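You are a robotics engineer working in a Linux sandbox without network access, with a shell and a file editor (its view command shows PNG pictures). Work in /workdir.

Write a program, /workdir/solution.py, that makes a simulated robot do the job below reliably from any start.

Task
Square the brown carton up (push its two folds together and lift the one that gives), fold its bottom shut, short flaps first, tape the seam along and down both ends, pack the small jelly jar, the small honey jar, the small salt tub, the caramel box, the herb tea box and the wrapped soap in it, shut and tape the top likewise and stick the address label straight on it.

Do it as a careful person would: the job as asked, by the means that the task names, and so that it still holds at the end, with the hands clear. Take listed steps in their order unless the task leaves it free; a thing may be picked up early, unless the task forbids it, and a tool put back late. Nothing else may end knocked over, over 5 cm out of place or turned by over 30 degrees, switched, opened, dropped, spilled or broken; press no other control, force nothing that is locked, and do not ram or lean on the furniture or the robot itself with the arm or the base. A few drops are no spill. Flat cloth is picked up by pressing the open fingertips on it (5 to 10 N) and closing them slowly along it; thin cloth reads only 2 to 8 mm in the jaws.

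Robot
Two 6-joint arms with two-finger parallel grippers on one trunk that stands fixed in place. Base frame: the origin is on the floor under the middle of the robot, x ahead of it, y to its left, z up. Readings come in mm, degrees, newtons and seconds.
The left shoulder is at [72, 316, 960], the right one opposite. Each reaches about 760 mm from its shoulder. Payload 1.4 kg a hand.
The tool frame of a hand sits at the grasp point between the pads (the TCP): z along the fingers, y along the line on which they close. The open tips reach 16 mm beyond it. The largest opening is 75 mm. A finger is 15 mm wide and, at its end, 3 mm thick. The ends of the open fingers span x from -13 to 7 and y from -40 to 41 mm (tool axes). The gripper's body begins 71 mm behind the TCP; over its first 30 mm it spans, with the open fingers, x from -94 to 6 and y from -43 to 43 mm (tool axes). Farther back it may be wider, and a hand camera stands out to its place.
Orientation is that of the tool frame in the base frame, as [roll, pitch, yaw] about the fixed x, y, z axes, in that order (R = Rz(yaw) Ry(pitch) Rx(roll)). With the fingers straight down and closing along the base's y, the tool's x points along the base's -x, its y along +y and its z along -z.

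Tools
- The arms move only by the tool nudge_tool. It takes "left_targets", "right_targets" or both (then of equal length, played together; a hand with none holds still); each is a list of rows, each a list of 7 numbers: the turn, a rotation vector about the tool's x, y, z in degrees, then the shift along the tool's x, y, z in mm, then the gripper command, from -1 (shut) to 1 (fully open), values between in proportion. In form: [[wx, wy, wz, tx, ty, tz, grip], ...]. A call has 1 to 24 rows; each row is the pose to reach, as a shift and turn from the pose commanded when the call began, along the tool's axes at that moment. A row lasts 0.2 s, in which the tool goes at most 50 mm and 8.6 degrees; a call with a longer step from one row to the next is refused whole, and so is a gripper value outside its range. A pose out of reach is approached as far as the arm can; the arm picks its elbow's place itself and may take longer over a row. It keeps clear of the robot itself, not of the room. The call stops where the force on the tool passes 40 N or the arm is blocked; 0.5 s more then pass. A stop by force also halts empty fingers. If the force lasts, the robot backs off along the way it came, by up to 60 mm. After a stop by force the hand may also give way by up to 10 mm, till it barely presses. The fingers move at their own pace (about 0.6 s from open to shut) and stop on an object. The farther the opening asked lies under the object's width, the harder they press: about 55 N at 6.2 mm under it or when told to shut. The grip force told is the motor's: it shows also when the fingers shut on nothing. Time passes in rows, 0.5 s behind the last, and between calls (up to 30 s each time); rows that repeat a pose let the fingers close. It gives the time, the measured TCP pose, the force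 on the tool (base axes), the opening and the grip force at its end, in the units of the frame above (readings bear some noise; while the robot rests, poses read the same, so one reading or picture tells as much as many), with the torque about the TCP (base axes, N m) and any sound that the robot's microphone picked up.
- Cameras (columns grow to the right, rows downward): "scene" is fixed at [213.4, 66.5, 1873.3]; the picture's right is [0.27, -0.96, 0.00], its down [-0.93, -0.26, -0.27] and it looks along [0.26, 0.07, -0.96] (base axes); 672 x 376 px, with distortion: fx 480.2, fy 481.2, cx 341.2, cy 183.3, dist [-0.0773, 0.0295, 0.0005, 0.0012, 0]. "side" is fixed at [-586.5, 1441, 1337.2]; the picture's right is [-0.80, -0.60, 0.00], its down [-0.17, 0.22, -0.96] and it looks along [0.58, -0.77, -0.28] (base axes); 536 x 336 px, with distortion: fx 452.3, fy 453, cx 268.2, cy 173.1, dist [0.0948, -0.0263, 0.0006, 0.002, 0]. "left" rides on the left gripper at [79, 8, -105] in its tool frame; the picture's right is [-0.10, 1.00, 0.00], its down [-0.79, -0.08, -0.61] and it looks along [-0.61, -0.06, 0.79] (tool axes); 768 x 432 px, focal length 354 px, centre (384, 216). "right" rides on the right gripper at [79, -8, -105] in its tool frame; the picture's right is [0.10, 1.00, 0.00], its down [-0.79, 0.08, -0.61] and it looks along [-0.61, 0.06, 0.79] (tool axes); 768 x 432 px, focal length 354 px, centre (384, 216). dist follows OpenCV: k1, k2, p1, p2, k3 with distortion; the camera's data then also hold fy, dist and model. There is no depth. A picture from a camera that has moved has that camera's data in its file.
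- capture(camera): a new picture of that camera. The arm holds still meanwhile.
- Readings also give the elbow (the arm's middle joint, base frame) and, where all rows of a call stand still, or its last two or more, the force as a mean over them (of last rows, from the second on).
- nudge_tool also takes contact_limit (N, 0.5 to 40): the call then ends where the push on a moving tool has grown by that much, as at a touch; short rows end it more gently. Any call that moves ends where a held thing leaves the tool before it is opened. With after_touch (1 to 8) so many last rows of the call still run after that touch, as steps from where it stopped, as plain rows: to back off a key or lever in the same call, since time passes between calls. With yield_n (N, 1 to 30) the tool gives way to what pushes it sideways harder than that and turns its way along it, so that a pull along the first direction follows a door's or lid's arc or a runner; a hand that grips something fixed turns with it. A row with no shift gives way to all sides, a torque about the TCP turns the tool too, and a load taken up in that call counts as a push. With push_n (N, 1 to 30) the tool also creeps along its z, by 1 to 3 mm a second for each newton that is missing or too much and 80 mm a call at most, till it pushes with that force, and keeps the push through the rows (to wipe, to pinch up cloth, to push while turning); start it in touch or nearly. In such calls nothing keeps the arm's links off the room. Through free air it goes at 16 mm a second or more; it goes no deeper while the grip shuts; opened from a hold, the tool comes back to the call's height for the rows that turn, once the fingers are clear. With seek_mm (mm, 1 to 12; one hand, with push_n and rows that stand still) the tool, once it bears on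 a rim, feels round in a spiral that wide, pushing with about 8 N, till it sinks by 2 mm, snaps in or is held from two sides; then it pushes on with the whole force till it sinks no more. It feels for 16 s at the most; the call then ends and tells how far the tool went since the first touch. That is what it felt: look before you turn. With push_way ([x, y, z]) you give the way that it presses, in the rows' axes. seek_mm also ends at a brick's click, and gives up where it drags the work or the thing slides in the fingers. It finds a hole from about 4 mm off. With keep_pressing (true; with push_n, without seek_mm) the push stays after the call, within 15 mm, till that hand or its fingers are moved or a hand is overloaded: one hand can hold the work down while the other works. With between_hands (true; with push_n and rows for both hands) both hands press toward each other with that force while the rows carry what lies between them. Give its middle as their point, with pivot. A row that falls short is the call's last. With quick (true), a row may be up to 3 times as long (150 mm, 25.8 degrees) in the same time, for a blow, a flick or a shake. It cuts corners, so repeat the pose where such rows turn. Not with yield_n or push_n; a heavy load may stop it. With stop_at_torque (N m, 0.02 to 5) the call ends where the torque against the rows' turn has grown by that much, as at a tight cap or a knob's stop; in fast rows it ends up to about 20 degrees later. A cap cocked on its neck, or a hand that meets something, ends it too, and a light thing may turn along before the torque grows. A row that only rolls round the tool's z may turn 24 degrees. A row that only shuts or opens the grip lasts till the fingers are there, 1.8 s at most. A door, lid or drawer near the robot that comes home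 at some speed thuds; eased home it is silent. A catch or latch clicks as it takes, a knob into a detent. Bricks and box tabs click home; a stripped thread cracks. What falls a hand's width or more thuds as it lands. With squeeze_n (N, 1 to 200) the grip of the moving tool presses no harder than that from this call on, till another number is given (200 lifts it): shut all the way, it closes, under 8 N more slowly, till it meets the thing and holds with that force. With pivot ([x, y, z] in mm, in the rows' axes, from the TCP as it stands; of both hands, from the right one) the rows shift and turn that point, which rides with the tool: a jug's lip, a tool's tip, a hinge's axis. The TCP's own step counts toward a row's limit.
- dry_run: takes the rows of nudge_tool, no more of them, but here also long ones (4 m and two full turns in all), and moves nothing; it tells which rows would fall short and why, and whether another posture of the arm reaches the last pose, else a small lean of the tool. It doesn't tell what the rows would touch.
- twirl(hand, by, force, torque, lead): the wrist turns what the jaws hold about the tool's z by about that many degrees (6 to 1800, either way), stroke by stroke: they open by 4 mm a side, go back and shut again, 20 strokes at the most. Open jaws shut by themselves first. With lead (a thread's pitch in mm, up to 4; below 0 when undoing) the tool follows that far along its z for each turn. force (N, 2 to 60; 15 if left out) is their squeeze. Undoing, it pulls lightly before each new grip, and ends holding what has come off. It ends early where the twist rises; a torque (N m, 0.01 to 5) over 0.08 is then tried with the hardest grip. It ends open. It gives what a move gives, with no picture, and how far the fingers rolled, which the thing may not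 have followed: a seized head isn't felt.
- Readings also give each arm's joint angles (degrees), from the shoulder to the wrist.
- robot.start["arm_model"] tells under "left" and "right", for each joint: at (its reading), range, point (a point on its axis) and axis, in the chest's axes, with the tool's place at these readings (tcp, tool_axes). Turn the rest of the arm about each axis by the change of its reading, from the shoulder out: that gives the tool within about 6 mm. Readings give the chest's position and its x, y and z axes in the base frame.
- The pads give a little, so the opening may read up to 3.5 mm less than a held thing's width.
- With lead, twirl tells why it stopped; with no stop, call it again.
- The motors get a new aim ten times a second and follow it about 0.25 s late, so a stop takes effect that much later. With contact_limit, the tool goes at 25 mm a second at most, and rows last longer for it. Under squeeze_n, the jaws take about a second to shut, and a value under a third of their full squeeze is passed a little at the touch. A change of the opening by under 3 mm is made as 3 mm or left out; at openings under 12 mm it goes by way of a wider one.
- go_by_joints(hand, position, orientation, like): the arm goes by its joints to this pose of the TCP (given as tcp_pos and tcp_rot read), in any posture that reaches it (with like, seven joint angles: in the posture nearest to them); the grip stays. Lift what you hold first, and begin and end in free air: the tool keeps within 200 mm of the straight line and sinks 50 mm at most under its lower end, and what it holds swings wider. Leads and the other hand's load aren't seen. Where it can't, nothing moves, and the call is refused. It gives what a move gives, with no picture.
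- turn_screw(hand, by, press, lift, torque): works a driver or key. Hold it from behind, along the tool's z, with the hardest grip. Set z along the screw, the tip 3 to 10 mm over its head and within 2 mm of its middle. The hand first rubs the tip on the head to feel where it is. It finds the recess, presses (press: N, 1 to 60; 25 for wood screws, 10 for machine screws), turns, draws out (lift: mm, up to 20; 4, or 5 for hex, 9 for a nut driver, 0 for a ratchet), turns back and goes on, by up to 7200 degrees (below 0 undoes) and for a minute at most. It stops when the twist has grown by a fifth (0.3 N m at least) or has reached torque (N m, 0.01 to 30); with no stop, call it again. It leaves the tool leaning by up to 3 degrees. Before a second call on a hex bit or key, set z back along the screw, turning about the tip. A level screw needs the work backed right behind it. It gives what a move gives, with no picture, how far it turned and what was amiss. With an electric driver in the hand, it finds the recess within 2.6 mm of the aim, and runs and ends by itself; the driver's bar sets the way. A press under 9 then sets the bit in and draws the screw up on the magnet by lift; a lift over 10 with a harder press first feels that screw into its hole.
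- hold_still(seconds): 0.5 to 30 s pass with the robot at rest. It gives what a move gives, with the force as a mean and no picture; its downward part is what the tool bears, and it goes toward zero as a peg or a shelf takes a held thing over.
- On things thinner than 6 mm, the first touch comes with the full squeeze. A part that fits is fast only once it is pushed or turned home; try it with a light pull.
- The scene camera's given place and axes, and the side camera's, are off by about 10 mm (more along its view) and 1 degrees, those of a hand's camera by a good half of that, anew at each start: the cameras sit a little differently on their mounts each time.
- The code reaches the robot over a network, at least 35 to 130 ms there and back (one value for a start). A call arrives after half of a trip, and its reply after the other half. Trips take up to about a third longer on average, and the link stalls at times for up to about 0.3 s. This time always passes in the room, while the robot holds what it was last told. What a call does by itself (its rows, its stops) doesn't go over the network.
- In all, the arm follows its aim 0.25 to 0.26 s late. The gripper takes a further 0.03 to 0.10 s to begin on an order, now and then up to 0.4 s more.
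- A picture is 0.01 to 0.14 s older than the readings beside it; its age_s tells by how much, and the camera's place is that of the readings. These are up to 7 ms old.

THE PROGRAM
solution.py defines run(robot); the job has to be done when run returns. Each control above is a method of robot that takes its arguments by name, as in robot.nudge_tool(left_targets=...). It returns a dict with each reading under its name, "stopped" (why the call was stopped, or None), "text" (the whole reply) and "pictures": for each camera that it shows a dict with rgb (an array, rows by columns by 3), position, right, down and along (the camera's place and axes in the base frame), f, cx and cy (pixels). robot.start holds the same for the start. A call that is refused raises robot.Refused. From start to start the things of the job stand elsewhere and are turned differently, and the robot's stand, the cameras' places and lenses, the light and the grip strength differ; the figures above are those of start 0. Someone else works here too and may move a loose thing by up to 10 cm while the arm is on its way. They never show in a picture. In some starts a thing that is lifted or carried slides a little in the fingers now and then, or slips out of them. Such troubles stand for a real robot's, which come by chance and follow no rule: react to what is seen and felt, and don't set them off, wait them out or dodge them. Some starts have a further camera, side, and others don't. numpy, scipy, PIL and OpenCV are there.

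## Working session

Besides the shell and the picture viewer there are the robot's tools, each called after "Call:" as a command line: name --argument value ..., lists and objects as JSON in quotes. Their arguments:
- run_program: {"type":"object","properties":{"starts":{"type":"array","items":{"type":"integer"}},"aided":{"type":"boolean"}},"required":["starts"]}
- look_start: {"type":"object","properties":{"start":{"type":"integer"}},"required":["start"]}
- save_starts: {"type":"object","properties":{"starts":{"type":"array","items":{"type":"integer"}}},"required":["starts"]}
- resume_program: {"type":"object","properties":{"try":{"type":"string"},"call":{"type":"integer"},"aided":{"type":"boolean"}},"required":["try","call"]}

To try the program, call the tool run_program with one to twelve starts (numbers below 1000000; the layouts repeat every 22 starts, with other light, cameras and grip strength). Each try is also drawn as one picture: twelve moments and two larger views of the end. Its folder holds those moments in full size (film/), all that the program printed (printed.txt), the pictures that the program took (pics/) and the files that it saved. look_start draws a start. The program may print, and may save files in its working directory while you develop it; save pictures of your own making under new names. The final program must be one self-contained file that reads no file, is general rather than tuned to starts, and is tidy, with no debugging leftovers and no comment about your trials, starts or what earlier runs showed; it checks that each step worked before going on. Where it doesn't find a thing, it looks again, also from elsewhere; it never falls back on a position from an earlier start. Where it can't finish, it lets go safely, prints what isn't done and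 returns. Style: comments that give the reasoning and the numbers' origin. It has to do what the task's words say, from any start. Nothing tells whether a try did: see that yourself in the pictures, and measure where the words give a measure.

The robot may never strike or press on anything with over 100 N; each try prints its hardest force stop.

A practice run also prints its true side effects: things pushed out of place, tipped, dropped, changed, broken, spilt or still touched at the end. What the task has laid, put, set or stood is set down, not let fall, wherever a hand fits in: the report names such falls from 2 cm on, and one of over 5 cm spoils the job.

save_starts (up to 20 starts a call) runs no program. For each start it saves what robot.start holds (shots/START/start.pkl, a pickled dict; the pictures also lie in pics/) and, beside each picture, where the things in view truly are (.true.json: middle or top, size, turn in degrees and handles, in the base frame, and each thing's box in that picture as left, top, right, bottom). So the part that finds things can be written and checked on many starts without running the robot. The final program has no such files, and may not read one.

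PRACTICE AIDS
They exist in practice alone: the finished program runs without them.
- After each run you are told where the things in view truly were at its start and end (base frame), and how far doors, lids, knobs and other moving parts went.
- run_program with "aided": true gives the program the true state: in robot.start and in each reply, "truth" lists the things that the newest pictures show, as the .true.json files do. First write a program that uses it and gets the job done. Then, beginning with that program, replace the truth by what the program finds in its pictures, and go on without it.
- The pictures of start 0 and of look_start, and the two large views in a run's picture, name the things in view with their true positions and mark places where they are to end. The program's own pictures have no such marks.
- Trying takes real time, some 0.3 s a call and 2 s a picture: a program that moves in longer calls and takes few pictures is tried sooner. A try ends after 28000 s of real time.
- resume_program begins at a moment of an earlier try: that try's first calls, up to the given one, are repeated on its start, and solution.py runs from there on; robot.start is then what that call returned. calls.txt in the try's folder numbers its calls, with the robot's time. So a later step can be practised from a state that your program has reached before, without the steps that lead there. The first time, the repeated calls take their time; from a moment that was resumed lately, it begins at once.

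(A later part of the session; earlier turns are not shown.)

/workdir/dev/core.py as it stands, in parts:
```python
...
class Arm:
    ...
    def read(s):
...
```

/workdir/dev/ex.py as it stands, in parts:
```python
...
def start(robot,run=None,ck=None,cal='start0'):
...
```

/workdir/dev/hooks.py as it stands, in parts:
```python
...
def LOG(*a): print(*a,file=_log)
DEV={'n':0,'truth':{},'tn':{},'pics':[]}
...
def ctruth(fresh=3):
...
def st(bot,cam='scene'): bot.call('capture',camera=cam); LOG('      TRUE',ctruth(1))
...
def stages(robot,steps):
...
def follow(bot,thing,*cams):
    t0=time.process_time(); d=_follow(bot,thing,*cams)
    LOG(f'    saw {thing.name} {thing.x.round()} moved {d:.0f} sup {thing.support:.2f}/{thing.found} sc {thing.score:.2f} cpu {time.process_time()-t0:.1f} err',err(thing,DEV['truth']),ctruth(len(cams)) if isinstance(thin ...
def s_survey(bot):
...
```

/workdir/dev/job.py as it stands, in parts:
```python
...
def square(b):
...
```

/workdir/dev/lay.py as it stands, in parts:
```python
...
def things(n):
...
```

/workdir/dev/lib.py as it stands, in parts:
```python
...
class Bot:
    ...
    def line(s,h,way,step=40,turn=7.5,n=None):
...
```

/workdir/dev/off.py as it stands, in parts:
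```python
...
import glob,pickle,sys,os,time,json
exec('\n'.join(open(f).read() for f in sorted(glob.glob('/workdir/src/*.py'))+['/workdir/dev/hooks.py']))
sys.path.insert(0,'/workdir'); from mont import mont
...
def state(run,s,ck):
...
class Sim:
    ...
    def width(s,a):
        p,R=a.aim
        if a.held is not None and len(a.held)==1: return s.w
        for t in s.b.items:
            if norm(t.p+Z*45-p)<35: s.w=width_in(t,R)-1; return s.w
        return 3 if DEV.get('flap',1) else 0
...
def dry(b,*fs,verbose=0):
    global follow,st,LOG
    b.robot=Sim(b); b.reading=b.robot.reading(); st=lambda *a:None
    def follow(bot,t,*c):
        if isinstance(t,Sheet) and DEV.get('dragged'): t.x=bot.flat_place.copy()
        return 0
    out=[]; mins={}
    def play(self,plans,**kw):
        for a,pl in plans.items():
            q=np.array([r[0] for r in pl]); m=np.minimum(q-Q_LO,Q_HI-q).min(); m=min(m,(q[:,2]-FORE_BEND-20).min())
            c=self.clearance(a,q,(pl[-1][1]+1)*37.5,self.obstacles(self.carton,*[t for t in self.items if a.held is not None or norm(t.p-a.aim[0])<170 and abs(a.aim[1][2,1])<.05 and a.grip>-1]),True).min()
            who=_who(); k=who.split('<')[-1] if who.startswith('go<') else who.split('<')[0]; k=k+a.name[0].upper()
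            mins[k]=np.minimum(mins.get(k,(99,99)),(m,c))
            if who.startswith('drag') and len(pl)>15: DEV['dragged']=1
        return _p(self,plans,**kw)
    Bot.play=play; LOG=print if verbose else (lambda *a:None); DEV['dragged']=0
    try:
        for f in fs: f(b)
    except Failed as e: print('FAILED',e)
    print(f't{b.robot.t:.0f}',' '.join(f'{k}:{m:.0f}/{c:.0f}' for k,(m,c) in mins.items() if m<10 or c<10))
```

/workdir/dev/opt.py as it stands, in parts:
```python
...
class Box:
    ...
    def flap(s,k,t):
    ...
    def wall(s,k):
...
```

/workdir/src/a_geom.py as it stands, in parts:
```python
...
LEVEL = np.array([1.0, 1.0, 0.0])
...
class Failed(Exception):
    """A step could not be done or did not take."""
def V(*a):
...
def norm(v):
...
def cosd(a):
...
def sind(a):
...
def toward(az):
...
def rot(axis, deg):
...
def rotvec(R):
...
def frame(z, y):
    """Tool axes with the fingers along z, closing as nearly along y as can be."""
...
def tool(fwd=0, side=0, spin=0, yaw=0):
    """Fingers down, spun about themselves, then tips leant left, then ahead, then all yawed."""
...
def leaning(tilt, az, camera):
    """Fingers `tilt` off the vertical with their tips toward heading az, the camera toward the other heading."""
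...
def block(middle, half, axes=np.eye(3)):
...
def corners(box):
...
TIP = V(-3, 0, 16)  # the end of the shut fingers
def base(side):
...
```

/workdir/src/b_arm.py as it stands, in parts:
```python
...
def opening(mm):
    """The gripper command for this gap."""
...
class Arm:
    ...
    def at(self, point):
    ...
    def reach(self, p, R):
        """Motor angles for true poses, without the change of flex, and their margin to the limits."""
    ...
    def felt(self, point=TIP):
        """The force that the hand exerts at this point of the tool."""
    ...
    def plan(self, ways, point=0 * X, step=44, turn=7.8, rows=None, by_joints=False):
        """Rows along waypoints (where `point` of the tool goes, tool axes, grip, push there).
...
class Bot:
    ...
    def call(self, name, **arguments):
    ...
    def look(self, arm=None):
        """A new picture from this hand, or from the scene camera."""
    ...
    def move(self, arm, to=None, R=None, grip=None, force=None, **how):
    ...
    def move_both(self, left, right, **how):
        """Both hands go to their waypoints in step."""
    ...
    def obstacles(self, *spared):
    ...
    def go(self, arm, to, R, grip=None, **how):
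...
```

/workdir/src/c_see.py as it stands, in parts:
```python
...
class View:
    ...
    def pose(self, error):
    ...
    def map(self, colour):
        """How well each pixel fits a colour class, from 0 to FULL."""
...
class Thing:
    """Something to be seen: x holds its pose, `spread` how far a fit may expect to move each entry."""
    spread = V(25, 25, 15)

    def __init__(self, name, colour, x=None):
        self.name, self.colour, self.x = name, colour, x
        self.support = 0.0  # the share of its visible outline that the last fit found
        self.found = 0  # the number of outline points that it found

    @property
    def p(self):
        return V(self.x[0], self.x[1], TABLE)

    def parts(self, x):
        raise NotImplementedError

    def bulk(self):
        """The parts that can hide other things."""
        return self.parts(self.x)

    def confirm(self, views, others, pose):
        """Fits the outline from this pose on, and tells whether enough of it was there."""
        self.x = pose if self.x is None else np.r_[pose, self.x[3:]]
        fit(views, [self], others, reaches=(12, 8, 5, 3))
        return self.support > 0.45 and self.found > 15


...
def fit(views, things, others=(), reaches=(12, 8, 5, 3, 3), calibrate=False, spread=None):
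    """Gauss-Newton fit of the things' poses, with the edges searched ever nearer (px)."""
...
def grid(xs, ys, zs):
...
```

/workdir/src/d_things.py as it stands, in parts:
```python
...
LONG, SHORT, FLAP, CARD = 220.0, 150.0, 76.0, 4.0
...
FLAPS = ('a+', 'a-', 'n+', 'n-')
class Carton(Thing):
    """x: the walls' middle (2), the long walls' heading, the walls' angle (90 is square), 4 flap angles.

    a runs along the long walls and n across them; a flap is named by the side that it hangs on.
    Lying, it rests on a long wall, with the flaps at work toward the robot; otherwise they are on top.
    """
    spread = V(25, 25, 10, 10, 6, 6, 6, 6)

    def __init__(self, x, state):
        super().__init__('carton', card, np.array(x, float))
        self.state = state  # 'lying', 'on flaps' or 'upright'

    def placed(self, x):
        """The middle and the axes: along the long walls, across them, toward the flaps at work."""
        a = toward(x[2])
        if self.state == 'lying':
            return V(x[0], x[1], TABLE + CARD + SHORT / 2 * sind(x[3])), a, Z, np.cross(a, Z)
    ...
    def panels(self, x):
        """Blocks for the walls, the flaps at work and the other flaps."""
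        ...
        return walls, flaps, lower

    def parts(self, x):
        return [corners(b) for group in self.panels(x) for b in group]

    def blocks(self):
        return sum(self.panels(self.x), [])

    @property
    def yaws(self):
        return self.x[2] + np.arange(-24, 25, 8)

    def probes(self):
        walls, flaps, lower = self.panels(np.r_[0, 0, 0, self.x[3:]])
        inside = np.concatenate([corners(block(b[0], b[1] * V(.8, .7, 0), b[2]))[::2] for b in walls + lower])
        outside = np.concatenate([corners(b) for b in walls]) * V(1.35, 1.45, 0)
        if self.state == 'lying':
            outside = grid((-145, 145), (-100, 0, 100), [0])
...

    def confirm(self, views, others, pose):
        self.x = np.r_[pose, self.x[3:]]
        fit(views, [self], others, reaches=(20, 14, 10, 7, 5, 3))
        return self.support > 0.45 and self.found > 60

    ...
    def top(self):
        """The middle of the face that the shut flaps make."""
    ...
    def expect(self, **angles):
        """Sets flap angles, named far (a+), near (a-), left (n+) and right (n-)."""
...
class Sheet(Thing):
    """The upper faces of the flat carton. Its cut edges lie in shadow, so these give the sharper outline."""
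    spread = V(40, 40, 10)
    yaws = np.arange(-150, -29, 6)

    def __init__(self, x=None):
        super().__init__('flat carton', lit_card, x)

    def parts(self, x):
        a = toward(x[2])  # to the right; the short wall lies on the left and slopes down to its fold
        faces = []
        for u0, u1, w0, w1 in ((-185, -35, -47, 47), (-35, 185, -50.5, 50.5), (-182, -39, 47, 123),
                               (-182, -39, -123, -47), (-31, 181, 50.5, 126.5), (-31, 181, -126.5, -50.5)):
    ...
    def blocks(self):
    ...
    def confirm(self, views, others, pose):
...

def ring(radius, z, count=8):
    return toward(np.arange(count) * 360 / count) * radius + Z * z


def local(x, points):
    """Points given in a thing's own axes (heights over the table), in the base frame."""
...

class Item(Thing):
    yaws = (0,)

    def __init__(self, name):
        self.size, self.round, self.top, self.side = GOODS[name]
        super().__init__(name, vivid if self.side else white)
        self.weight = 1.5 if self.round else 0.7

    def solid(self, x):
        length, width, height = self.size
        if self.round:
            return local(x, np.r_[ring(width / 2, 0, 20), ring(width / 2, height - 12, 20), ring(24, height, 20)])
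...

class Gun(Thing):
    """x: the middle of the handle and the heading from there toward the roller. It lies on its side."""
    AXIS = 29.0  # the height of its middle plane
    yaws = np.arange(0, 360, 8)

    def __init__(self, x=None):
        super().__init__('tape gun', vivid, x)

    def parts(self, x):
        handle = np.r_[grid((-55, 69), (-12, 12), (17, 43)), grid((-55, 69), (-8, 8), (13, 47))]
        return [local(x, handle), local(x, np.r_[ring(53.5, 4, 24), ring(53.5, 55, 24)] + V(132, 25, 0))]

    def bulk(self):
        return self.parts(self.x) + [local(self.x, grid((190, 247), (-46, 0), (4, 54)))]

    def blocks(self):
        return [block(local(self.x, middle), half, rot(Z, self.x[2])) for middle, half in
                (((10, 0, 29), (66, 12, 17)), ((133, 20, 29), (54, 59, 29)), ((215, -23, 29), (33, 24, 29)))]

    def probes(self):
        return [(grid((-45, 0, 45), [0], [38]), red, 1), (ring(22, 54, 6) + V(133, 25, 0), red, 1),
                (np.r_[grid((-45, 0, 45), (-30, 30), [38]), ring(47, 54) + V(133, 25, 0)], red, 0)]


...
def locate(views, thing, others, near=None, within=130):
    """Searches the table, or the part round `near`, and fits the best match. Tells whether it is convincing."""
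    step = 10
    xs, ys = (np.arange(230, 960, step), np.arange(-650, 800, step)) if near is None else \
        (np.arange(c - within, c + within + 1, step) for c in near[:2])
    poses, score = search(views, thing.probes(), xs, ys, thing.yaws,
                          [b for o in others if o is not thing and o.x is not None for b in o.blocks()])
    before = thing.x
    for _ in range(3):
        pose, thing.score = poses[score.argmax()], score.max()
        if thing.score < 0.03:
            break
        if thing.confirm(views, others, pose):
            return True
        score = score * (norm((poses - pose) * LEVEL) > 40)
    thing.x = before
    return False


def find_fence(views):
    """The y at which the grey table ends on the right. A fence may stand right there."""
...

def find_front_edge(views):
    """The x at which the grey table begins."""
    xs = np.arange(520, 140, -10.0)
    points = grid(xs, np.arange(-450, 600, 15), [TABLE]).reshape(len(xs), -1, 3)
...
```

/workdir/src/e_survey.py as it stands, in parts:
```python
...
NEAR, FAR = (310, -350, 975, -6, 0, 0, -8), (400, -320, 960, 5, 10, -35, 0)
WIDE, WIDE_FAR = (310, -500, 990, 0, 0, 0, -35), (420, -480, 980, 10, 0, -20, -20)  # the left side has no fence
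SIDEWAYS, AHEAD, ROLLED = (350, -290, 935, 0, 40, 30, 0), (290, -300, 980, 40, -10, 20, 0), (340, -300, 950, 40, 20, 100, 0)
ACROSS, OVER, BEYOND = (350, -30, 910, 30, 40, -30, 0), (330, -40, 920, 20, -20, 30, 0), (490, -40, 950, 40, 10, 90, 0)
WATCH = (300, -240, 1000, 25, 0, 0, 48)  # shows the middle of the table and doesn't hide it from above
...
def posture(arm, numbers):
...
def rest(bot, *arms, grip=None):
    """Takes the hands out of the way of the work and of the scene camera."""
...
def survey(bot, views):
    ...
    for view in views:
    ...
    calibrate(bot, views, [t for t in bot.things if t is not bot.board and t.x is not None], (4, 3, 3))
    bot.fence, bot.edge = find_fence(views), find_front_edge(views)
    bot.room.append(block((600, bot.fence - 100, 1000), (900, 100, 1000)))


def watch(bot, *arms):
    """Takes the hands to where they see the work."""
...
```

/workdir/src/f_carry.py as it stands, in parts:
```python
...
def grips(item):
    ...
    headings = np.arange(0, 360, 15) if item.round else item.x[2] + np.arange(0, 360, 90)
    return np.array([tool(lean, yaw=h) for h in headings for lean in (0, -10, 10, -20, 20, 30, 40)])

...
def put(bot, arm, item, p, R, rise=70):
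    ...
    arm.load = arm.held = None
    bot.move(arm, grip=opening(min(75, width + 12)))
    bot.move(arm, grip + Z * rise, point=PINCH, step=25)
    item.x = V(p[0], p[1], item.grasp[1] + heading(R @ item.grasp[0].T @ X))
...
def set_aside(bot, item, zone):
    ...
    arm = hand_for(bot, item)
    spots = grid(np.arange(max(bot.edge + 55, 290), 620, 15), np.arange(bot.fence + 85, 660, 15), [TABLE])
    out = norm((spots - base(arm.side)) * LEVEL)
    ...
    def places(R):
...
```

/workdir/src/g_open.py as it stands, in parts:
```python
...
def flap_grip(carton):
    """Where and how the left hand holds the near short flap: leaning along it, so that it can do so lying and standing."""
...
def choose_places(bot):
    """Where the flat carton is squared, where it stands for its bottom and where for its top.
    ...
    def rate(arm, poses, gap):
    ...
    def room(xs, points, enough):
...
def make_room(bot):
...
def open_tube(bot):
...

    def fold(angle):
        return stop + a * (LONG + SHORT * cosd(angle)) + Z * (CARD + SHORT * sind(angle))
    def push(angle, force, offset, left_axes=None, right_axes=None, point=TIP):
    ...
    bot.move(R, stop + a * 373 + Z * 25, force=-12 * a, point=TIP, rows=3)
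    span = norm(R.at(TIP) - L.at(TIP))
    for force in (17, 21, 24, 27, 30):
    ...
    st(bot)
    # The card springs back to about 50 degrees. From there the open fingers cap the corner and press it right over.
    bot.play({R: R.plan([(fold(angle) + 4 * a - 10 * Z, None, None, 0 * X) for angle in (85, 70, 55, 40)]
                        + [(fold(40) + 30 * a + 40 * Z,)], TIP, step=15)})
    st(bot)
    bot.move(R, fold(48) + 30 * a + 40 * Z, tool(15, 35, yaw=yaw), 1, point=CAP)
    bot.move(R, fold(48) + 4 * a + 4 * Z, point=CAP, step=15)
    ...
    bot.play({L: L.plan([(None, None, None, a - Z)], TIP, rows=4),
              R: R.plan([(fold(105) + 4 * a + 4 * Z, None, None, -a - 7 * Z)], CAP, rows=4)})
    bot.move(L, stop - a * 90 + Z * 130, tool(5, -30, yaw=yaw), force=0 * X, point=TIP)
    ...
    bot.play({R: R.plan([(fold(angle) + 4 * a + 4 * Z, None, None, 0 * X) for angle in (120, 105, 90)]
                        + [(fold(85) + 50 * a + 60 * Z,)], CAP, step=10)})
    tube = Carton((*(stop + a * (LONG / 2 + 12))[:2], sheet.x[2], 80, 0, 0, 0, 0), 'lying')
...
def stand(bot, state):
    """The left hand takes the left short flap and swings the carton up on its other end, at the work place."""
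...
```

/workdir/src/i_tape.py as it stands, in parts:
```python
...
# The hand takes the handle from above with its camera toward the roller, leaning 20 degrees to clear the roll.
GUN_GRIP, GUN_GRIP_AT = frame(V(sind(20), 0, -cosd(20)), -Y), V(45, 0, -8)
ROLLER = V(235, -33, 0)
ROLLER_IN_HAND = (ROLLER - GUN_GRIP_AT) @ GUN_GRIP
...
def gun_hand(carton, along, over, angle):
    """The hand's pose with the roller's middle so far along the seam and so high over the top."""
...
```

```bash
cd /workdir; python3 - <<'E'
import re
def sub(f,a,b,n=1):
    s=open(f).read(); assert a in s,(f,a); open(f,'w').write(s.replace(a,b,n))
def cut(f,a,b,new=''):
    s=open(f).read(); i=s.index(a); j=s.index(b,i) if b else len(s); open(f,'w').write(s[:i]+new+s[j:])
c='src/c_see.py'; d='src/d_things.py'; e='src/e_survey.py'; f='src/f_carry.py'; g='src/g_open.py'
sub(c,"    spread = V(25, 25, 15)\n","    spread = V(25, 25, 15)\n    reaches, enough = (12, 8, 5, 3), (0.45, 15)  # for a fit: the search widths, and the least support and points\n    yaws, turns = (0,), (0,)  # the headings that a search tries, and those that the fits after it add\n")
sub(c,"""        fit(views, [self], others, reaches=(12, 8, 5, 3))
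        return self.support > 0.45 and self.found > 15""","""        fit(views, [self], others, self.reaches)
        return self.support > self.enough[0] and self.found > self.enough[1]""")
cut(d,"    def confirm(self, views, others, pose):\n        self.x = np.r_[pose, self.x[3:]]","    @property\n    def top")
sub(d,"    spread = V(25, 25, 10, 10, 6, 6, 6, 6)\n","    spread = V(25, 25, 10, 10, 6, 6, 6, 6)\n    reaches, enough = (20, 14, 10, 7, 5, 3), (0.45, 60)\n")
cut(d,"\n    def confirm(self, views, others, pose):\n        self.x = pose\n        fit(","\n\ndef ring")
sub(d,"    spread = V(40, 40, 10)\n","    spread = V(40, 40, 10)\n    reaches, enough = (20, 14, 8, 5, 3), (0.3, 60)\n")
cut(d,"\n    def confirm(self, views, others, pose):\n        trials","\n\nclass Gun")
sub(d,"class Item(Thing):\n    yaws = (0,)\n\n","class Item(Thing):\n")
sub(d,"        self.weight = 1.5 if self.round else 0.7\n","        self.weight = 1.5 if self.round else 0.7\n        self.turns = (0,) if self.round else range(0, 90 if self.size[0] == self.size[1] else 180, 30)\n")
sub(d,"""        if thing.score < 0.03:
            break
        if thing.confirm(views, others, pose):
            return True
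""","""        if thing.score < 0.015:
            break
        trials = []
        for turn in thing.turns:
            thing.x = before
            trials.append((thing.confirm(views, others, pose + Z * turn), thing.support, thing.found, thing.x))
        good, thing.support, thing.found, thing.x = max(trials, key=lambda trial: trial[:2])
        if good:
            return True
""")
cut(d,"\n\ndef find_front_edge",None)
sub(e,"    bot.fence, bot.edge = find_fence(views), find_front_edge(views)\n    bot.room.append(block((600, bot.fence - 100, 1000), (900, 100, 1000)))\n",
"""    bot.fence = find_fence(views)
    bot.room.append(block((600, bot.fence - 100, 1000), (900, 100, 1000)))
    for thing in bot.things:
        if thing.x is None and thing is not bot.board:
            look_for(bot, thing, views, bot.arms)
    # The table reaches at least as near to the robot as what lies on it.
    bot.edge = min(corners(bot.carton.blocks()[0])[:, 0].min() + 15, min(item.p[0] for item in bot.items) - 30)
""")
cut(e,"def follow(",None,'''def look_for(bot, thing, views, arms):
    """Searches the whole table for a thing, with more and more pictures from these arms."""
    for pair in ((WATCH, WATCH), (WIDE, NEAR), (WIDE_FAR, FAR), (SIDEWAYS, ACROSS)):
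        for arm in arms:
            bot.go(arm, *posture(arm, pair[arm is bot.right]), 1)
        views = views + [bot.look(camera) for camera in (None, *arms)]
        if locate(views, thing, bot.things):
            return
    raise Failed(f'the {thing.name} is not to be seen')


def follow(bot, thing, *cameras):
    """Finds a thing afresh, as it may have been moved, and tells how far.

    A camera is an arm, or None for the scene. If the arms had to go and look for it, the answer is infinite.
    """
    before = thing.x
    views = [bot.look(camera) for camera in cameras]
    if not thing.confirm(views, bot.things, before[:3]) or thing.support < thing.enough[0] + 0.12:
        thing.x = before
        views += [bot.look(camera) for camera in (None, *bot.arms) if camera not in cameras]
        if not locate(views, thing, bot.things, before):
            look_for(bot, thing, [], [arm for arm in cameras if arm])
            return np.inf
    return norm(thing.x[:2] - before[:2])
''')
sub(f,"    bot.move(arm, grip=opening(min(75, width + 12)))\n","    bot.play({arm: arm.plan([(None, None, opening(min(75, width + 12)))])}, squeeze_n=200)\n")
sub(f,"(0, -10, 10, -20, 20, 30, 40)","(0, -10, 10, -20, 20, 30, 40, 50)")
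sub(f,"bot.edge + 55","bot.edge + 60")
cut(g,"    span = norm(R.at(TIP) - L.at(TIP))","    # The card springs back",'''    for force in (17, 21, 25):
        bot.move_both((None, None, None, force * a - 3 * Z), (None, None, None, -force * a), point=TIP, rows=2)
    for angle, force in ((13, 18), (22, 14), (32, 12), (45, 9), (60, 7), (75, 5), (90, 4), (100, 3)):
        push(angle, force, 4 * a - 10 * Z, tool(5, -max(35, angle - 62), yaw=yaw), tool(5 + angle / 5, -angle / 10, yaw=yaw))
        st(bot)
''')
sub('dev/hooks.py',"sc {thing.score:.2f}","sc {getattr(thing,'score',0):.2f}")
E
cat > src/h_fold.py <<'E'
# =====================================================================================
# Folding the four flaps that are on top. The empty carton slides at under 1 N, so one hand
# always takes up what the other pushes. Flaps spring back to about 0.6 of how far they went,
# which is why each is held until the next one lies over it.
# =====================================================================================
TORQUE = {'a': 0.27, 'n': 0.4}  # N m that bend a short and a long flap


def crease(carton, key):
    """The middle of a flap's crease, the way out of the carton there, and the way along the crease."""
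    middle, half, axes = carton.panels(carton.x)[0][FLAPS.index(key)]
    run, up, out = axes.T
    return middle + up * half[1] - out * CARD / 2, out, run


def on_flap(carton, key, angle, radius, over=4, along=0):
    hinge, out, run = crease(carton, key)
    return hinge + radius * (Z * cosd(angle) - out * sind(angle)) + over * (out * cosd(angle) + Z * sind(angle)) + along * run


def slope(out, R):
    """How far the hand's outline leans over a flap that it pushes inward, from the vertical."""
    roots = grid((-80, 2), (-26, 26), [-66]) @ R.T
    return np.degrees(np.arctan2(-roots @ out, roots[:, 2]).max())


def plough(carton, key, R, angle, along=0):
    """The fingertip's place and push with which the hand's outline holds a flap's edge at this angle."""
    out = crease(carton, key)[1]
    lean = max(slope(out, R), angle)
    radius = FLAP * cosd(lean - angle) if lean > angle else FLAP - 20
    return (on_flap(carton, key, angle, FLAP, along=along) - 20 * (Z * cosd(lean) - out * sind(lean)),
            -(out * cosd(lean) + Z * sind(lean)) * TORQUE[key[0]] * 1000 / radius)


def astride(carton, lean, twist=0):
    """Tool axes that close across the left long flap, which is bent in by `twist`, with the tips leant ahead."""
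    _, out, run = crease(carton, 'n+')
    return frame((out * sind(twist) - Z * cosd(twist)) * cosd(lean) + run * sind(lean), out * cosd(twist) + Z * sind(twist))


def inner_tip(gap):
    return TIP - Y * (max(gap, 4) / 2 + 1.5)


def lift(bot, *arms, height=90):
    """Raises the hands, leaning them outward as far as their reach needs."""
    plans = {}
    for arm in arms:
        p, R = arm.aim
        axis = np.cross(p - base(arm.side), Z)
        leant = [rot(axis, lean) @ R for lean in range(0, 50, 5)]
        plans[arm] = arm.plan([(p + Z * height, max(leant, key=lambda A: min(arm.reach(p + Z * height, A)[1], 4)),
                                None, 0 * X)], step=30)
    bot.play(plans)


def far_hand(carton):
    return leaning(40, carton.x[2] + 55, carton.x[2] - 96)


def fold_far(bot):
    """The right hand ploughs the far flap in while the left one holds the near flap. That also locks the walls square."""
    L, R, carton = bot.left, bot.right, bot.carton
    A, out = far_hand(carton), crease(carton, 'a+')[1]
    bot.go(R, plough(carton, 'a+', A, 0)[0] + Z * 35 + out * 12, A, -1, point=TIP)
    ways = [(p, None, None, f * min(1, 0.3 + angle / 15))
            for angle in (0, 10, 20, 30, 40, 50, 60, 72, 84, 94) for p, f in [plough(carton, 'a+', A, angle)]]
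    bot.play({R: R.plan(ways, TIP, rows=1), L: L.plan([(None, None, None, -0.6 * w[3] * LEVEL) for w in ways], rows=1)})
    st(bot)
    down = R.at(TIP)[2] < carton.top[2] + 12
    bot.play({R: R.plan([(plough(carton, 'a+', A, 60)[0] + Z * 5, None, None, 0 * X), (hook(carton)[0] + Z * 25,)], TIP, rows=2),
              L: L.plan([(None, None, None, 0 * X)], rows=3)})
    carton.expect(far=50)
    if not down:
        raise Failed('the far flap did not fold')


def hook(carton):
    """The right fingertip's place and push as a backstop over the far crease."""
    hinge, out, _ = crease(carton, 'a+')
    lean = slope(out, far_hand(carton))
    return hinge + 3 * out + 2 * Z - 20 * (Z * cosd(lean) - out * sind(lean)), -3 * (out + Z * np.tan(np.radians(lean)))


def fold_near(bot):
    """The left hand stands astride the left long flap and sweeps the near flap down with its inner finger.

    The push is level and the hand nearly upright at first: a hand that leans into its push ducks and jams.
    """
    L, R, carton = bot.left, bot.right, bot.carton
    hinge, out, run = crease(carton, 'a-')
    hinge, tip = hinge + 14 * run, inner_tip(75)
    bot.move(L, grip=0)
    lift(bot, L, height=50)
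    bot.move(L, hinge + out * 20 + Z * 100, astride(carton, 15), 1, point=tip, by_joints=True)
    stop, hold = hook(carton)
    bot.play({L: L.plan([(hinge + out * 14 + Z * 56,)], tip, rows=3), R: R.plan([(stop, None, None, 0.2 * hold)], TIP, rows=3)})
    # Inward and up from the crease (mm), lean, push inward and down (N), share of the backstop's push:
    steps = ((0, 56, 15, 2, 0, .6), (12, 55, 15, 3.5, 0, 1), (24, 53, 15, 3.5, .5, 1), (34, 50, 15, 3.5, 1, 1),
             (42, 46, 15, 3.3, 1.5, 1), (48, 36, 19, 3, 2.5, .9), (52, 24, 24, 2.5, 3.3, .7), (54, 12, 30, 1.7, 4, .5),
             (52, 2, 35, .8, 4.5, .3), (48, -3, 40, 0, 4.5, .2))
    for part in (steps[:5], steps[5:]):
        bot.play({L: L.plan([(hinge - out * d + Z * h, astride(carton, lean), None, -out * level - Z * down)
                             for d, h, lean, level, down, _ in part], tip, rows=1),
                  R: R.plan([(None, None, None, hold * step[5]) for step in part], TIP, rows=1)})
        st(bot)
    carton.expect(near=90)
    bot.play({R: R.plan([(stop + Z * 30, None, None, 0 * X), (on_flap(carton, 'a+', 55, 58, 10),),
                         (on_flap(carton, 'a+', 92, 55, 2), None, None, -3 * Z)], TIP, rows=2)})
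    carton.expect(far=90)
    st(bot)
    if max(L.at(tip)[2], R.at(TIP)[2]) > carton.top[2] + 10:
        raise Failed('the short flaps did not fold')


def twist_left(bot):
    """The left hand shuts on the left long flap and twists it in, until it keeps the short ones down by itself."""
    L, R, carton = bot.left, bot.right, bot.carton
    hinge, out, run = crease(carton, 'a-')
    spot, rows = hinge - out * 45 - Z * 2, []
    for gap, across, twist in ((62, 30, 3), (50, 44, 6), (40, 55, 8), (40, 55, 8), (33, 58, 16), (27, 61, 24), (20, 65, 32),
                               (13, 68, 41), (7, 70, 49), (0, 70, 57)):
        rows += L.plan([(spot + run * across, astride(carton, 40, twist), opening(gap), -5 * Z)], inner_tip(gap), rows=1)
    bot.play({L: rows})
    st(bot)
    carton.expect(left=57)
    lift(bot, R)
    bot.move(L, spot + run * 70, astride(carton, 40, 33), point=inner_tip(0))
    carton.expect(left=33, far=86)
    if not 1 < L.gap < 12:
        raise Failed('the long flap is not in the fingers')


def fold_long(bot):
    """Folds the right long flap against the left hand's hold, then the left one."""
    L, R, carton = bot.left, bot.right, bot.carton
    A, held_at, placed = leaning(20, carton.x[2] + 10, carton.x[2] - 146), L.pose(), carton.x.copy()
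    bot.go(R, plough(carton, 'n-', A, 0, 40)[0] + Z * 35 + crease(carton, 'n-')[1] * 12, A, -1, point=TIP)
    # Inward and up from the crease (mm), push inward and down (N):
    for part in (((-18, 60, 0, 0), (-10, 59, 3, 1.5), (2, 58, 5.5, 3), (14, 56, 6, 3.5), (26, 52, 6, 4)),
                 ((36, 46, 6, 4.5), (44, 38, 5.5, 5.5), (50, 28, 4.5, 6.5)), ((55, 16, 3, 7.5), (57, 5, 1.5, 9), (57, 0, 0, 14))):
        hinge, out, run = crease(carton, 'n-')
        ways = [(hinge + run * 40 - out * d + Z * h, None, None, -out * level - Z * down) for d, h, level, down in part]
        # The left hand answers as if it reached to where the push is: that takes up its torque too.
        bot.play({R: R.plan(ways, TIP, rows=1),
                  L: L.plan([(None, None, None, -0.85 * w[3] * LEVEL) for w in ways],
                            (hinge + run * 40 - L.aim[0]) @ L.aim[1], rows=1)})
        p, B = L.pose()  # the carton goes with the hand that holds it
        turn = rotvec(B @ held_at[1].T)[2]
        carton.x[:3] = (p + rot(Z, turn) @ (placed[:3] - held_at[0])) * LEVEL + Z * (placed[2] + turn)
        st(bot)
    carton.expect(right=92, left=28)
    bot.move(L, grip=opening(25), force=0 * X, rows=3)
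    bot.move(L, L.aim[0] - L.aim[1][:, 2] * 70)
    A = leaning(50, carton.x[2] + 11, carton.x[2] - 158)
    bot.go(L, plough(carton, 'n+', A, 28, -50)[0] + Z * 35 + crease(carton, 'n+')[1] * 8, A, -1, point=TIP)
    bot.play({L: L.plan([(p, None, None, f * min(1, (angle - 20) / 30)) for angle in (28, 40, 50, 60, 72, 84, 93)
                         for p, f in [plough(carton, 'n+', A, angle, -50)]], TIP, rows=1)})
    st(bot)
    down = max(arm.at(TIP)[2] for arm in bot.arms) < carton.top[2] + 14
    lift(bot, L, R)
    carton.expect(left=51, right=51, far=88, near=88)
    if not down:
        raise Failed('the long flaps did not fold')


def fold(bot):
    fold_far(bot)
    fold_near(bot)
    twist_left(bot)
    follow(bot, bot.carton, None)
    fold_long(bot)
    watch(bot, *bot.arms)
    follow(bot, bot.carton, None, *bot.arms)
E
python3 - <<'E'
s=open('/workdir/src/g_open.py').read()
s=s.replace("    def fold(angle):","    def corner(angle):").replace("fold(angle)","corner(angle)").replace("fold(40)","corner(40)").replace("fold(48)","corner(48)").replace("fold(105)","corner(105)").replace("fold(85)","corner(85)")
open('/workdir/src/g_open.py','w').write(s)
s=open('/workdir/src/i_tape.py').read().replace("V(45, 0, -8)","V(45, 0, -6)")
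s+='''

def gun_balls():
    """Balls that cover the gun, in the axes of the hand that holds it."""
    balls = V(*[(u, 0, 0, 15) for u in (-50, -25, 0, 25, 50)], *[(*V(133, 25, 0) + p, 28) for p in ring(30, 0, 6)],
              (235, -33, -16, 14), (235, -33, 16, 14), (195, -15, 0, 26), (90, -20, -24, 18), (140, -28, -24, 14))
    return np.c_[(balls[:, :3] - GUN_GRIP_AT) @ GUN_GRIP, balls[:, 3]]


def gun_grip(x):
    """The hand's pose on the gun as it lies at x."""
    return local(x, GUN_GRIP_AT + Z * Gun.AXIS), rot(Z, x[2]) @ GUN_GRIP


def swung(x, turn, about):
    """The gun's pose after a turn about the point of its axis at u = `about`."""
    return x + (toward(x[2]) - toward(x[2] + turn)) * about + Z * turn


def least_swing(arm, x, about, margin):
    """The wrist's roll is limited, so the gun may have to be turned to the left to fit the hand."""
    poses = [swung(x, turn, about) for turn in range(0, 41, 2)]
    return max(poses, key=lambda pose: min(arm.reach(*gun_grip(pose))[1], margin))


def take_gun(bot):
    """Shuts the jaws on the handle, askew if need be: they swing the gun into line."""
    R, gun = bot.right, bot.gun
    for _ in range(4):
        p, A = gun_grip(least_swing(R, gun.x, GUN_GRIP_AT[0], 4))
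        lean = rot(np.cross(p - base(R.side), Z), 10)
        bot.go(R, p + Z * 90, lean @ A, 1)
        if follow(bot, gun, None, R) > 20:
            continue
        p, A = gun_grip(least_swing(R, gun.x, GUN_GRIP_AT[0], 4))
        bot.play({R: R.plan([(p + Z * 35, A), (p + Z * 12,), (p,)], step=20)})
        if R.pose()[0][2] < p[2] + 8:
            bot.play({R: R.plan([(None, None, -1)], rows=6)}, squeeze_n=200)
            if 18 < R.gap < 28:
                R.load, R.held = (4.3, (V(105, 10, 0) - GUN_GRIP_AT) @ GUN_GRIP), gun_balls()
                bot.move(R, p + Z * 110, lean @ A, step=25)
                if R.gap > 18:
                    bot.things.remove(gun)
                    return
                R.load = R.held = None
        bot.play({R: R.plan([(None, None, 1), (p + Z * 90, lean @ A)])})
    raise Failed('the tape gun could not be picked up')


def put_gun(bot):
    """Lays the gun down with its middle where it was at the start."""
    R, gun = bot.right, bot.gun
    gun.x = least_swing(R, bot.gun_home, 95, 2)
    p, A = gun_grip(gun.x)
    lean = rot(np.cross(p - base(R.side), Z), 10)
    bot.go(R, p + Z * 100, lean @ A)
    bot.play({R: R.plan([(p + Z * 40, A), (p + Z * 15,), (p + Z * 2,)], step=20)})
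    R.load = R.held = None
    bot.move(R, p, rows=2)
    bot.move(R, grip=1)
    bot.move(R, p + Z * 90, lean @ A, step=25)
    bot.things.append(gun)


def hold_shut(bot):
    """The left fingertips press one long flap each down, near the near end, and come together as the flaps sink."""
    L, carton = bot.left, bot.carton
    _, a, n, _ = carton.placed(carton.x)
    spot = carton.top - a * 70
    bot.go(L, spot + Z * 70, frame(a * sind(40) - Z * cosd(40), n), 1, point=TIP)
    bot.play({L: L.plan([(spot + Z * height, None, opening(gap), -Z * force) for height, gap, force in
                         ((40, 75, 2), (28, 72, 7), (18, 65, 10), (10, 55, 13), (3, 48, 16), (0, 42, 20))], TIP, rows=2)})
    carton.expect(left=90, right=90, far=90, near=90)
    if L.at(TIP)[2] > spot[2] + 10:
        raise Failed('the long flaps do not lie flat')


def roll(bot, steps, speed=12):
    """Rolls through steps of (along the seam, over the top, the handle's angle, push along, push down)."""
    R, carton = bot.right, bot.carton
    a, bot.heard = toward(carton.x[2]), ''
    ways = [(p + A @ ROLLER_IN_HAND, A, None, a * level - Z * down)
            for *pose, level, down in steps for p, A in [gun_hand(carton, *pose)]]
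    bot.play({R: R.plan(ways, ROLLER_IN_HAND, step=speed)})
    return bot.heard


def brace(bot):
    """The left hand presses on the top, clear of the gun, so that the carton stands the push on its near wall."""
    L, R, carton = bot.left, bot.right, bot.carton
    _, a, n, _ = carton.placed(carton.x)
    balls = [R.balls(R.reach(*gun_hand(carton, *pose))[0]) for pose in ((-105, 12, 45), (-126, -55, 38), (-126, -55, 58))]
    spots = carton.top + grid((-30, -10, 10, 30), (20, 40), [0]) @ V(a, n, Z)
    Rs = V(*[leaning(tilt, carton.x[2] + az, carton.x[2] + camera) for tilt in (20, 30, 40) for az in (-60, -40, -20, 0)
             for camera in range(90, 271, 30)])
    spots, Rs = np.repeat(spots, len(Rs), 0), np.tile(Rs, (len(spots), 1, 1))
    merit = bot.rate(L, (spots - Rs @ TIP)[:, None] + V(0 * Z, 30 * Z), Rs[:, None], 0, bot.obstacles(),
                     other=[np.concatenate(part) for part in zip(*balls)])
    best = (merit - 20 * Rs[:, 2, 2]).argmax()
    bot.go(L, spots[best] + Z * 35, Rs[best], -1, point=TIP)
    bot.play({L: L.plan([(spots[best], None, None, -2 * Z), (None, None, None, -24 * Z)], TIP, rows=3)})


END = LONG / 2 + CARD + 12  # the roller's middle when it bears on an end wall
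DOWN = -58  # the tape is to go 50 mm down each end


def tape(bot):
    """Draws one strip up the far wall, along the seam and down the near wall, and cuts it there.

    Tape comes off the roll, with a rip, only where the roller presses: with 14 N on the springy flaps, 8 N on a wall.
    """
    L, R, carton = bot.left, bot.right, bot.carton
    hold_shut(bot)
    st(bot)
    bot.go(R, *gun_hand(carton, END + 25, 20, 92))
    gt(bot)
    roll(bot, [(END + 22, DOWN, 97, 0, 0)], 25)
    gt(bot)
    roll(bot, [(END, DOWN, 97, -1, 0), (END, DOWN, 97, -7, 0)])
    gt(bot)
    roll(bot, [(END, -2, 97, -7, 0)])
    gt(bot)
    roll(bot, [(END - 4, 8, 92, -5, 5), (END - 16, 12, 85, 0, 13), (70, 12, 80, 0, 15), (20, 12, 80, 0, 15)])
    gt(bot)
    lift(bot, L, height=50)
    rest(bot, L)
    roll(bot, [(-40, 12, 55, 0, 15), (-100, 12, 45, 0, 14)])
    gt(bot)
    brace(bot)
    gt(bot)
    roll(bot, [(-END + 8, 10, 42, 3, 9), (-END, -2, 38, 8, 2)], 6)
    gt(bot)
    roll(bot, [(-END, DOWN, 38, 10, 0)], 8)
    gt(bot)
    roll(bot, [(-END, DOWN, 60, 8, 0)])
    gt(bot)
    roll(bot, [(-END - 5, DOWN, 55, 0, 0), (-END - 25, DOWN + 10, 50, 0, 0), (-END - 15, 50, 50, 0, 0)], 25)
    lift(bot, L, height=50)
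    rest(bot, L)
'''
open('/workdir/src/i_tape.py','w').write(s)
s=open('/workdir/src/e_survey.py').read().replace("    # The table reaches at least","    bot.gun_home = bot.gun.x.copy()\n    # The table reaches at least")
open('/workdir/src/e_survey.py','w').write(s)
E
cat >> dev/hooks.py <<'E'
def gt(bot):
    bot.call('capture',camera='scene'); g=DEV['truth'].get('red tape gun'); c=bot.carton; _,a,n,_=c.placed(c.x); M=np.c_[a,n,Z]
    LOG('      roller',((bot.right.at(ROLLER_IN_HAND)-c.top)@M).round(),'f',(bot.right.felt(ROLLER_IN_HAND)@M).round(),'gun',{k:g[k] for k in('centre','yaw','tilt','handles') if k in g} if DEV['tn'].get('red tape gun')==DEV['n'] else '',ctruth(1))
E
cat > dev/m.py <<'E'
def s_room(bot):
    choose_places(bot); LOG('places',bot.flat_place,bot.places); make_room(bot)
def s_stand(bot):
    stand(bot,'on flaps'); follow(bot,bot.carton,None,bot.right)
STEPS=[('survey',s_survey),('room',s_room),('drag',drag),('open',open_tube),('stand',s_stand),('fold',fold),('gun',take_gun),('tape',tape),('putgun',put_gun)]
def run(robot): stages(robot,STEPS)
E
python3 build.py dev/m.py; sed -i 's/st=lambda \*a:None/st=gt=lambda *a:None/; s/global follow,st,LOG/global follow,st,gt,LOG/' dev/off.py; cat /tmp/t3.py
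```

```text
1943 lines
exec(open('/workdir/dev/off.py').read())
for s in (0,1,2,3,4,5,7,8,9,10):
    b=state(56,s,'end'); b.edge=b.board.x[0]-460
    for t in b.items: t.weight=1
    t0=time.time(); choose_places(b); x0=[t.x.copy() for t in b.items]; print(s,b.carton.x.round(),b.flat_place,*b.places.values(),b.edge,end=' ')
    dry(b,make_room,drag,open_tube,lambda b:stand(b,'on flaps')); print('    ',[(t.name[:4],x[:2].round(),t.x[:2].round()) for t,x in zip(b.items,x0) if norm(t.x-x)>1],round(time.time()-t0))
```

```bash
cd /workdir; export OMP_NUM_THREADS=1 OPENBLAS_NUM_THREADS=1; python3 - <<'E'
def sub(f,a,b,n=1):
    s=open(f).read(); assert a in s,(f,a); open(f,'w').write(s.replace(a,b,n))
sub('src/e_survey.py',"    bot.gun_home = bot.gun.x.copy()\n","    bot.gun_home = None\n")
sub('src/i_tape.py',"""            continue
        p, A = gun_grip""","""            continue
        bot.gun_home = gun.x.copy() if bot.gun_home is None else bot.gun_home
        p, A = gun_grip""")
sub('dev/off.py',"        if a.held is not None and len(a.held)==1: return s.w\n","        if a.held is not None and len(a.held)==1: return s.w\n        if a.side==1 and (a.held is not None or norm(s.b.gun.p-p)<70): return 23\n")
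sub('dev/off.py',"self.obstacles(self.carton,*[","self.obstacles(self.carton,*[self.gun]*(norm(self.gun.p-a.aim[0])<190),*[")
E
cat > /tmp/t3.py <<'E'
exec(open('/workdir/dev/off.py').read())
def up(b):
    b.carton=b.things[0]=Carton(np.r_[b.places['upright'],90,0,0,0,0],'upright'); p,R=flap_grip(b.carton); rest(b); b.go(b.left,p,R,-1)
def pre(b):
    choose_places(b); b.gun_home=None
for s in map(int,sys.argv[1:]):
    b=state(56,s,'end'); b.edge=min(corners(b.carton.blocks()[0])[:, 0].min() + 15, min(item.p[0] for item in b.items) - 30)
    for t in b.items: t.weight=1
    pre(b); print(s,b.flat_place,*b.places.values(),round(b.edge),'gun',b.gun.x.round(),end=' ')
    dry(b,make_room,drag,open_tube,lambda b:stand(b,'on flaps'),fold,take_gun,tape,put_gun); print('    swing',b.gun.x[2]-b.gun_home[2],end=' ')
    dry(b,up,fold,take_gun,tape,put_gun)
E
python3 /tmp/t3.py 0 1 3 7 8 2>&1 | tail -20
```

```text
0 [ 435.  -50. -106.] [440. -20. -33.] [510.  30. -33.] 301 gun [ 543. -321.   46.] Traceback (most recent call last):
  File "/tmp/t3.py", line 10, in <module>
    dry(b,make_room,drag,open_tube,lambda b:stand(b,'on flaps'),fold,take_gun,tape,put_gun); print('    swing',b.gun.x[2]-b.gun_home[2],end=' ')
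    ~~~^^^^^^^^^^^^^^^^^^^^^^^^^^^^^^^^^^^^^^^^^^^^^^^^^^^^^^^^^^^^^^^^^^^^^^^^^^^^^^^^^^^^
  File "<string>", line 70, in dry
  File "<string>", line 1378, in make_room
  File "<string>", line 1298, in set_aside
  File "<string>", line 1238, in take
  File "<string>", line 487, in go
  File "<string>", line 63, in play
TypeError: can't multiply sequence by non-int of type 'numpy.bool'
```

```bash
cd /workdir; export OMP_NUM_THREADS=1 OPENBLAS_NUM_THREADS=1; sed -i 's/\[self.gun\]\*(norm/[self.gun]*int(norm/' dev/off.py; python3 /tmp/t3.py 0 1 3 7 8 2>&1 | tail -20
```

```text
0 [ 435.  -50. -106.] [440. -20. -33.] [510.  30. -33.] 301 gun [ 543. -321.   46.] t233 putR:29/-4 watchL:6/7 watchR:8/85 dragL:27/-63 open_tubeL:9/30 standL:4/13 fold_farL:6/41 fold_nearL:6/37 liftL:7/-13 twist_leftL:31/-4 liftR:6/-6 fold_longR:6/-18 fold_longL:46/-14 take_gunR:8/15 tapeR:6/83 rollR:25/1 restL:6/14 put_gunR:6/-7
    swing 12.0 FAILED the right hand cannot reach [510. -43. 881.]
t33 upL:6/85 fold_farR:4/59 fold_nearL:8/45 liftL:6/86 fold_longR:6/36
1 [465. -65. -98.] [470. -30. -29.] [510. -20. -33.] 347 gun [ 609. -451.   49.] FAILED the right hand cannot reach [ 638. -417.  778.]
t165 putR:21/-2 putL:35/-2 watchL:6/10 standL:3/11 fold_farL:5/41 fold_nearL:5/39 liftL:7/-13 twist_leftL:33/-6 liftR:15/-6 fold_longR:6/-20 fold_longL:49/-15 take_gunR:8/58
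    swing 0.0 FAILED the right hand cannot reach [ 638. -417.  778.]
t57 upL:9/82 fold_nearL:8/45 liftL:6/12 liftR:9/20 fold_longR:0/12 fold_longL:51/9 take_gunR:8/58
3 [465.  -5. -90.] [440. -20. -33.] [510. -20. -33.] 230 gun [ 485. -413.   53.] t247 putL:17/-3 putR:22/-2 watchL:6/7 watchR:9/48 open_tubeR:27/7 standL:5/-16 fold_farL:7/41 fold_nearL:7/37 liftL:8/-13 twist_leftL:30/-4 liftR:8/-6 fold_longR:6/-18 fold_longL:45/-13 tapeR:6/87 restL:6/23 braceL:8/18 put_gunR:9/-7
    swing 0.0 t125 upL:8/84 fold_nearL:9/45 liftL:8/-6 liftR:6/19 fold_longR:-3/11 fold_longL:51/10 tapeR:2/71 rollR:6/-8 restL:6/9 put_gunR:11/-7
7 [465. -65. -90.] [490. -30. -29.] [520. -20. -29.] 381 gun [ 643. -313.   47.] FAILED the right hand cannot reach [ 674. -280.  833.]
t160 putR:22/-2 watchL:6/10 dragL:15/-64 standL:-5/-17 fold_farL:-3/41 fold_nearL:-3/40 liftL:4/-13 twist_leftL:34/-7 liftR:9/-7 fold_longR:6/-18 fold_longL:45/-13
Traceback (most recent call last):
  File "/tmp/t3.py", line 10, in <module>
    dry(b,make_room,drag,open_tube,lambda b:stand(b,'on flaps'),fold,take_gun,tape,put_gun); print('    swing',b.gun.x[2]-b.gun_home[2],end=' ')
                                                                                                                          ~~~~~~~~~~^^^
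TypeError: 'NoneType' object is not subscriptable
```

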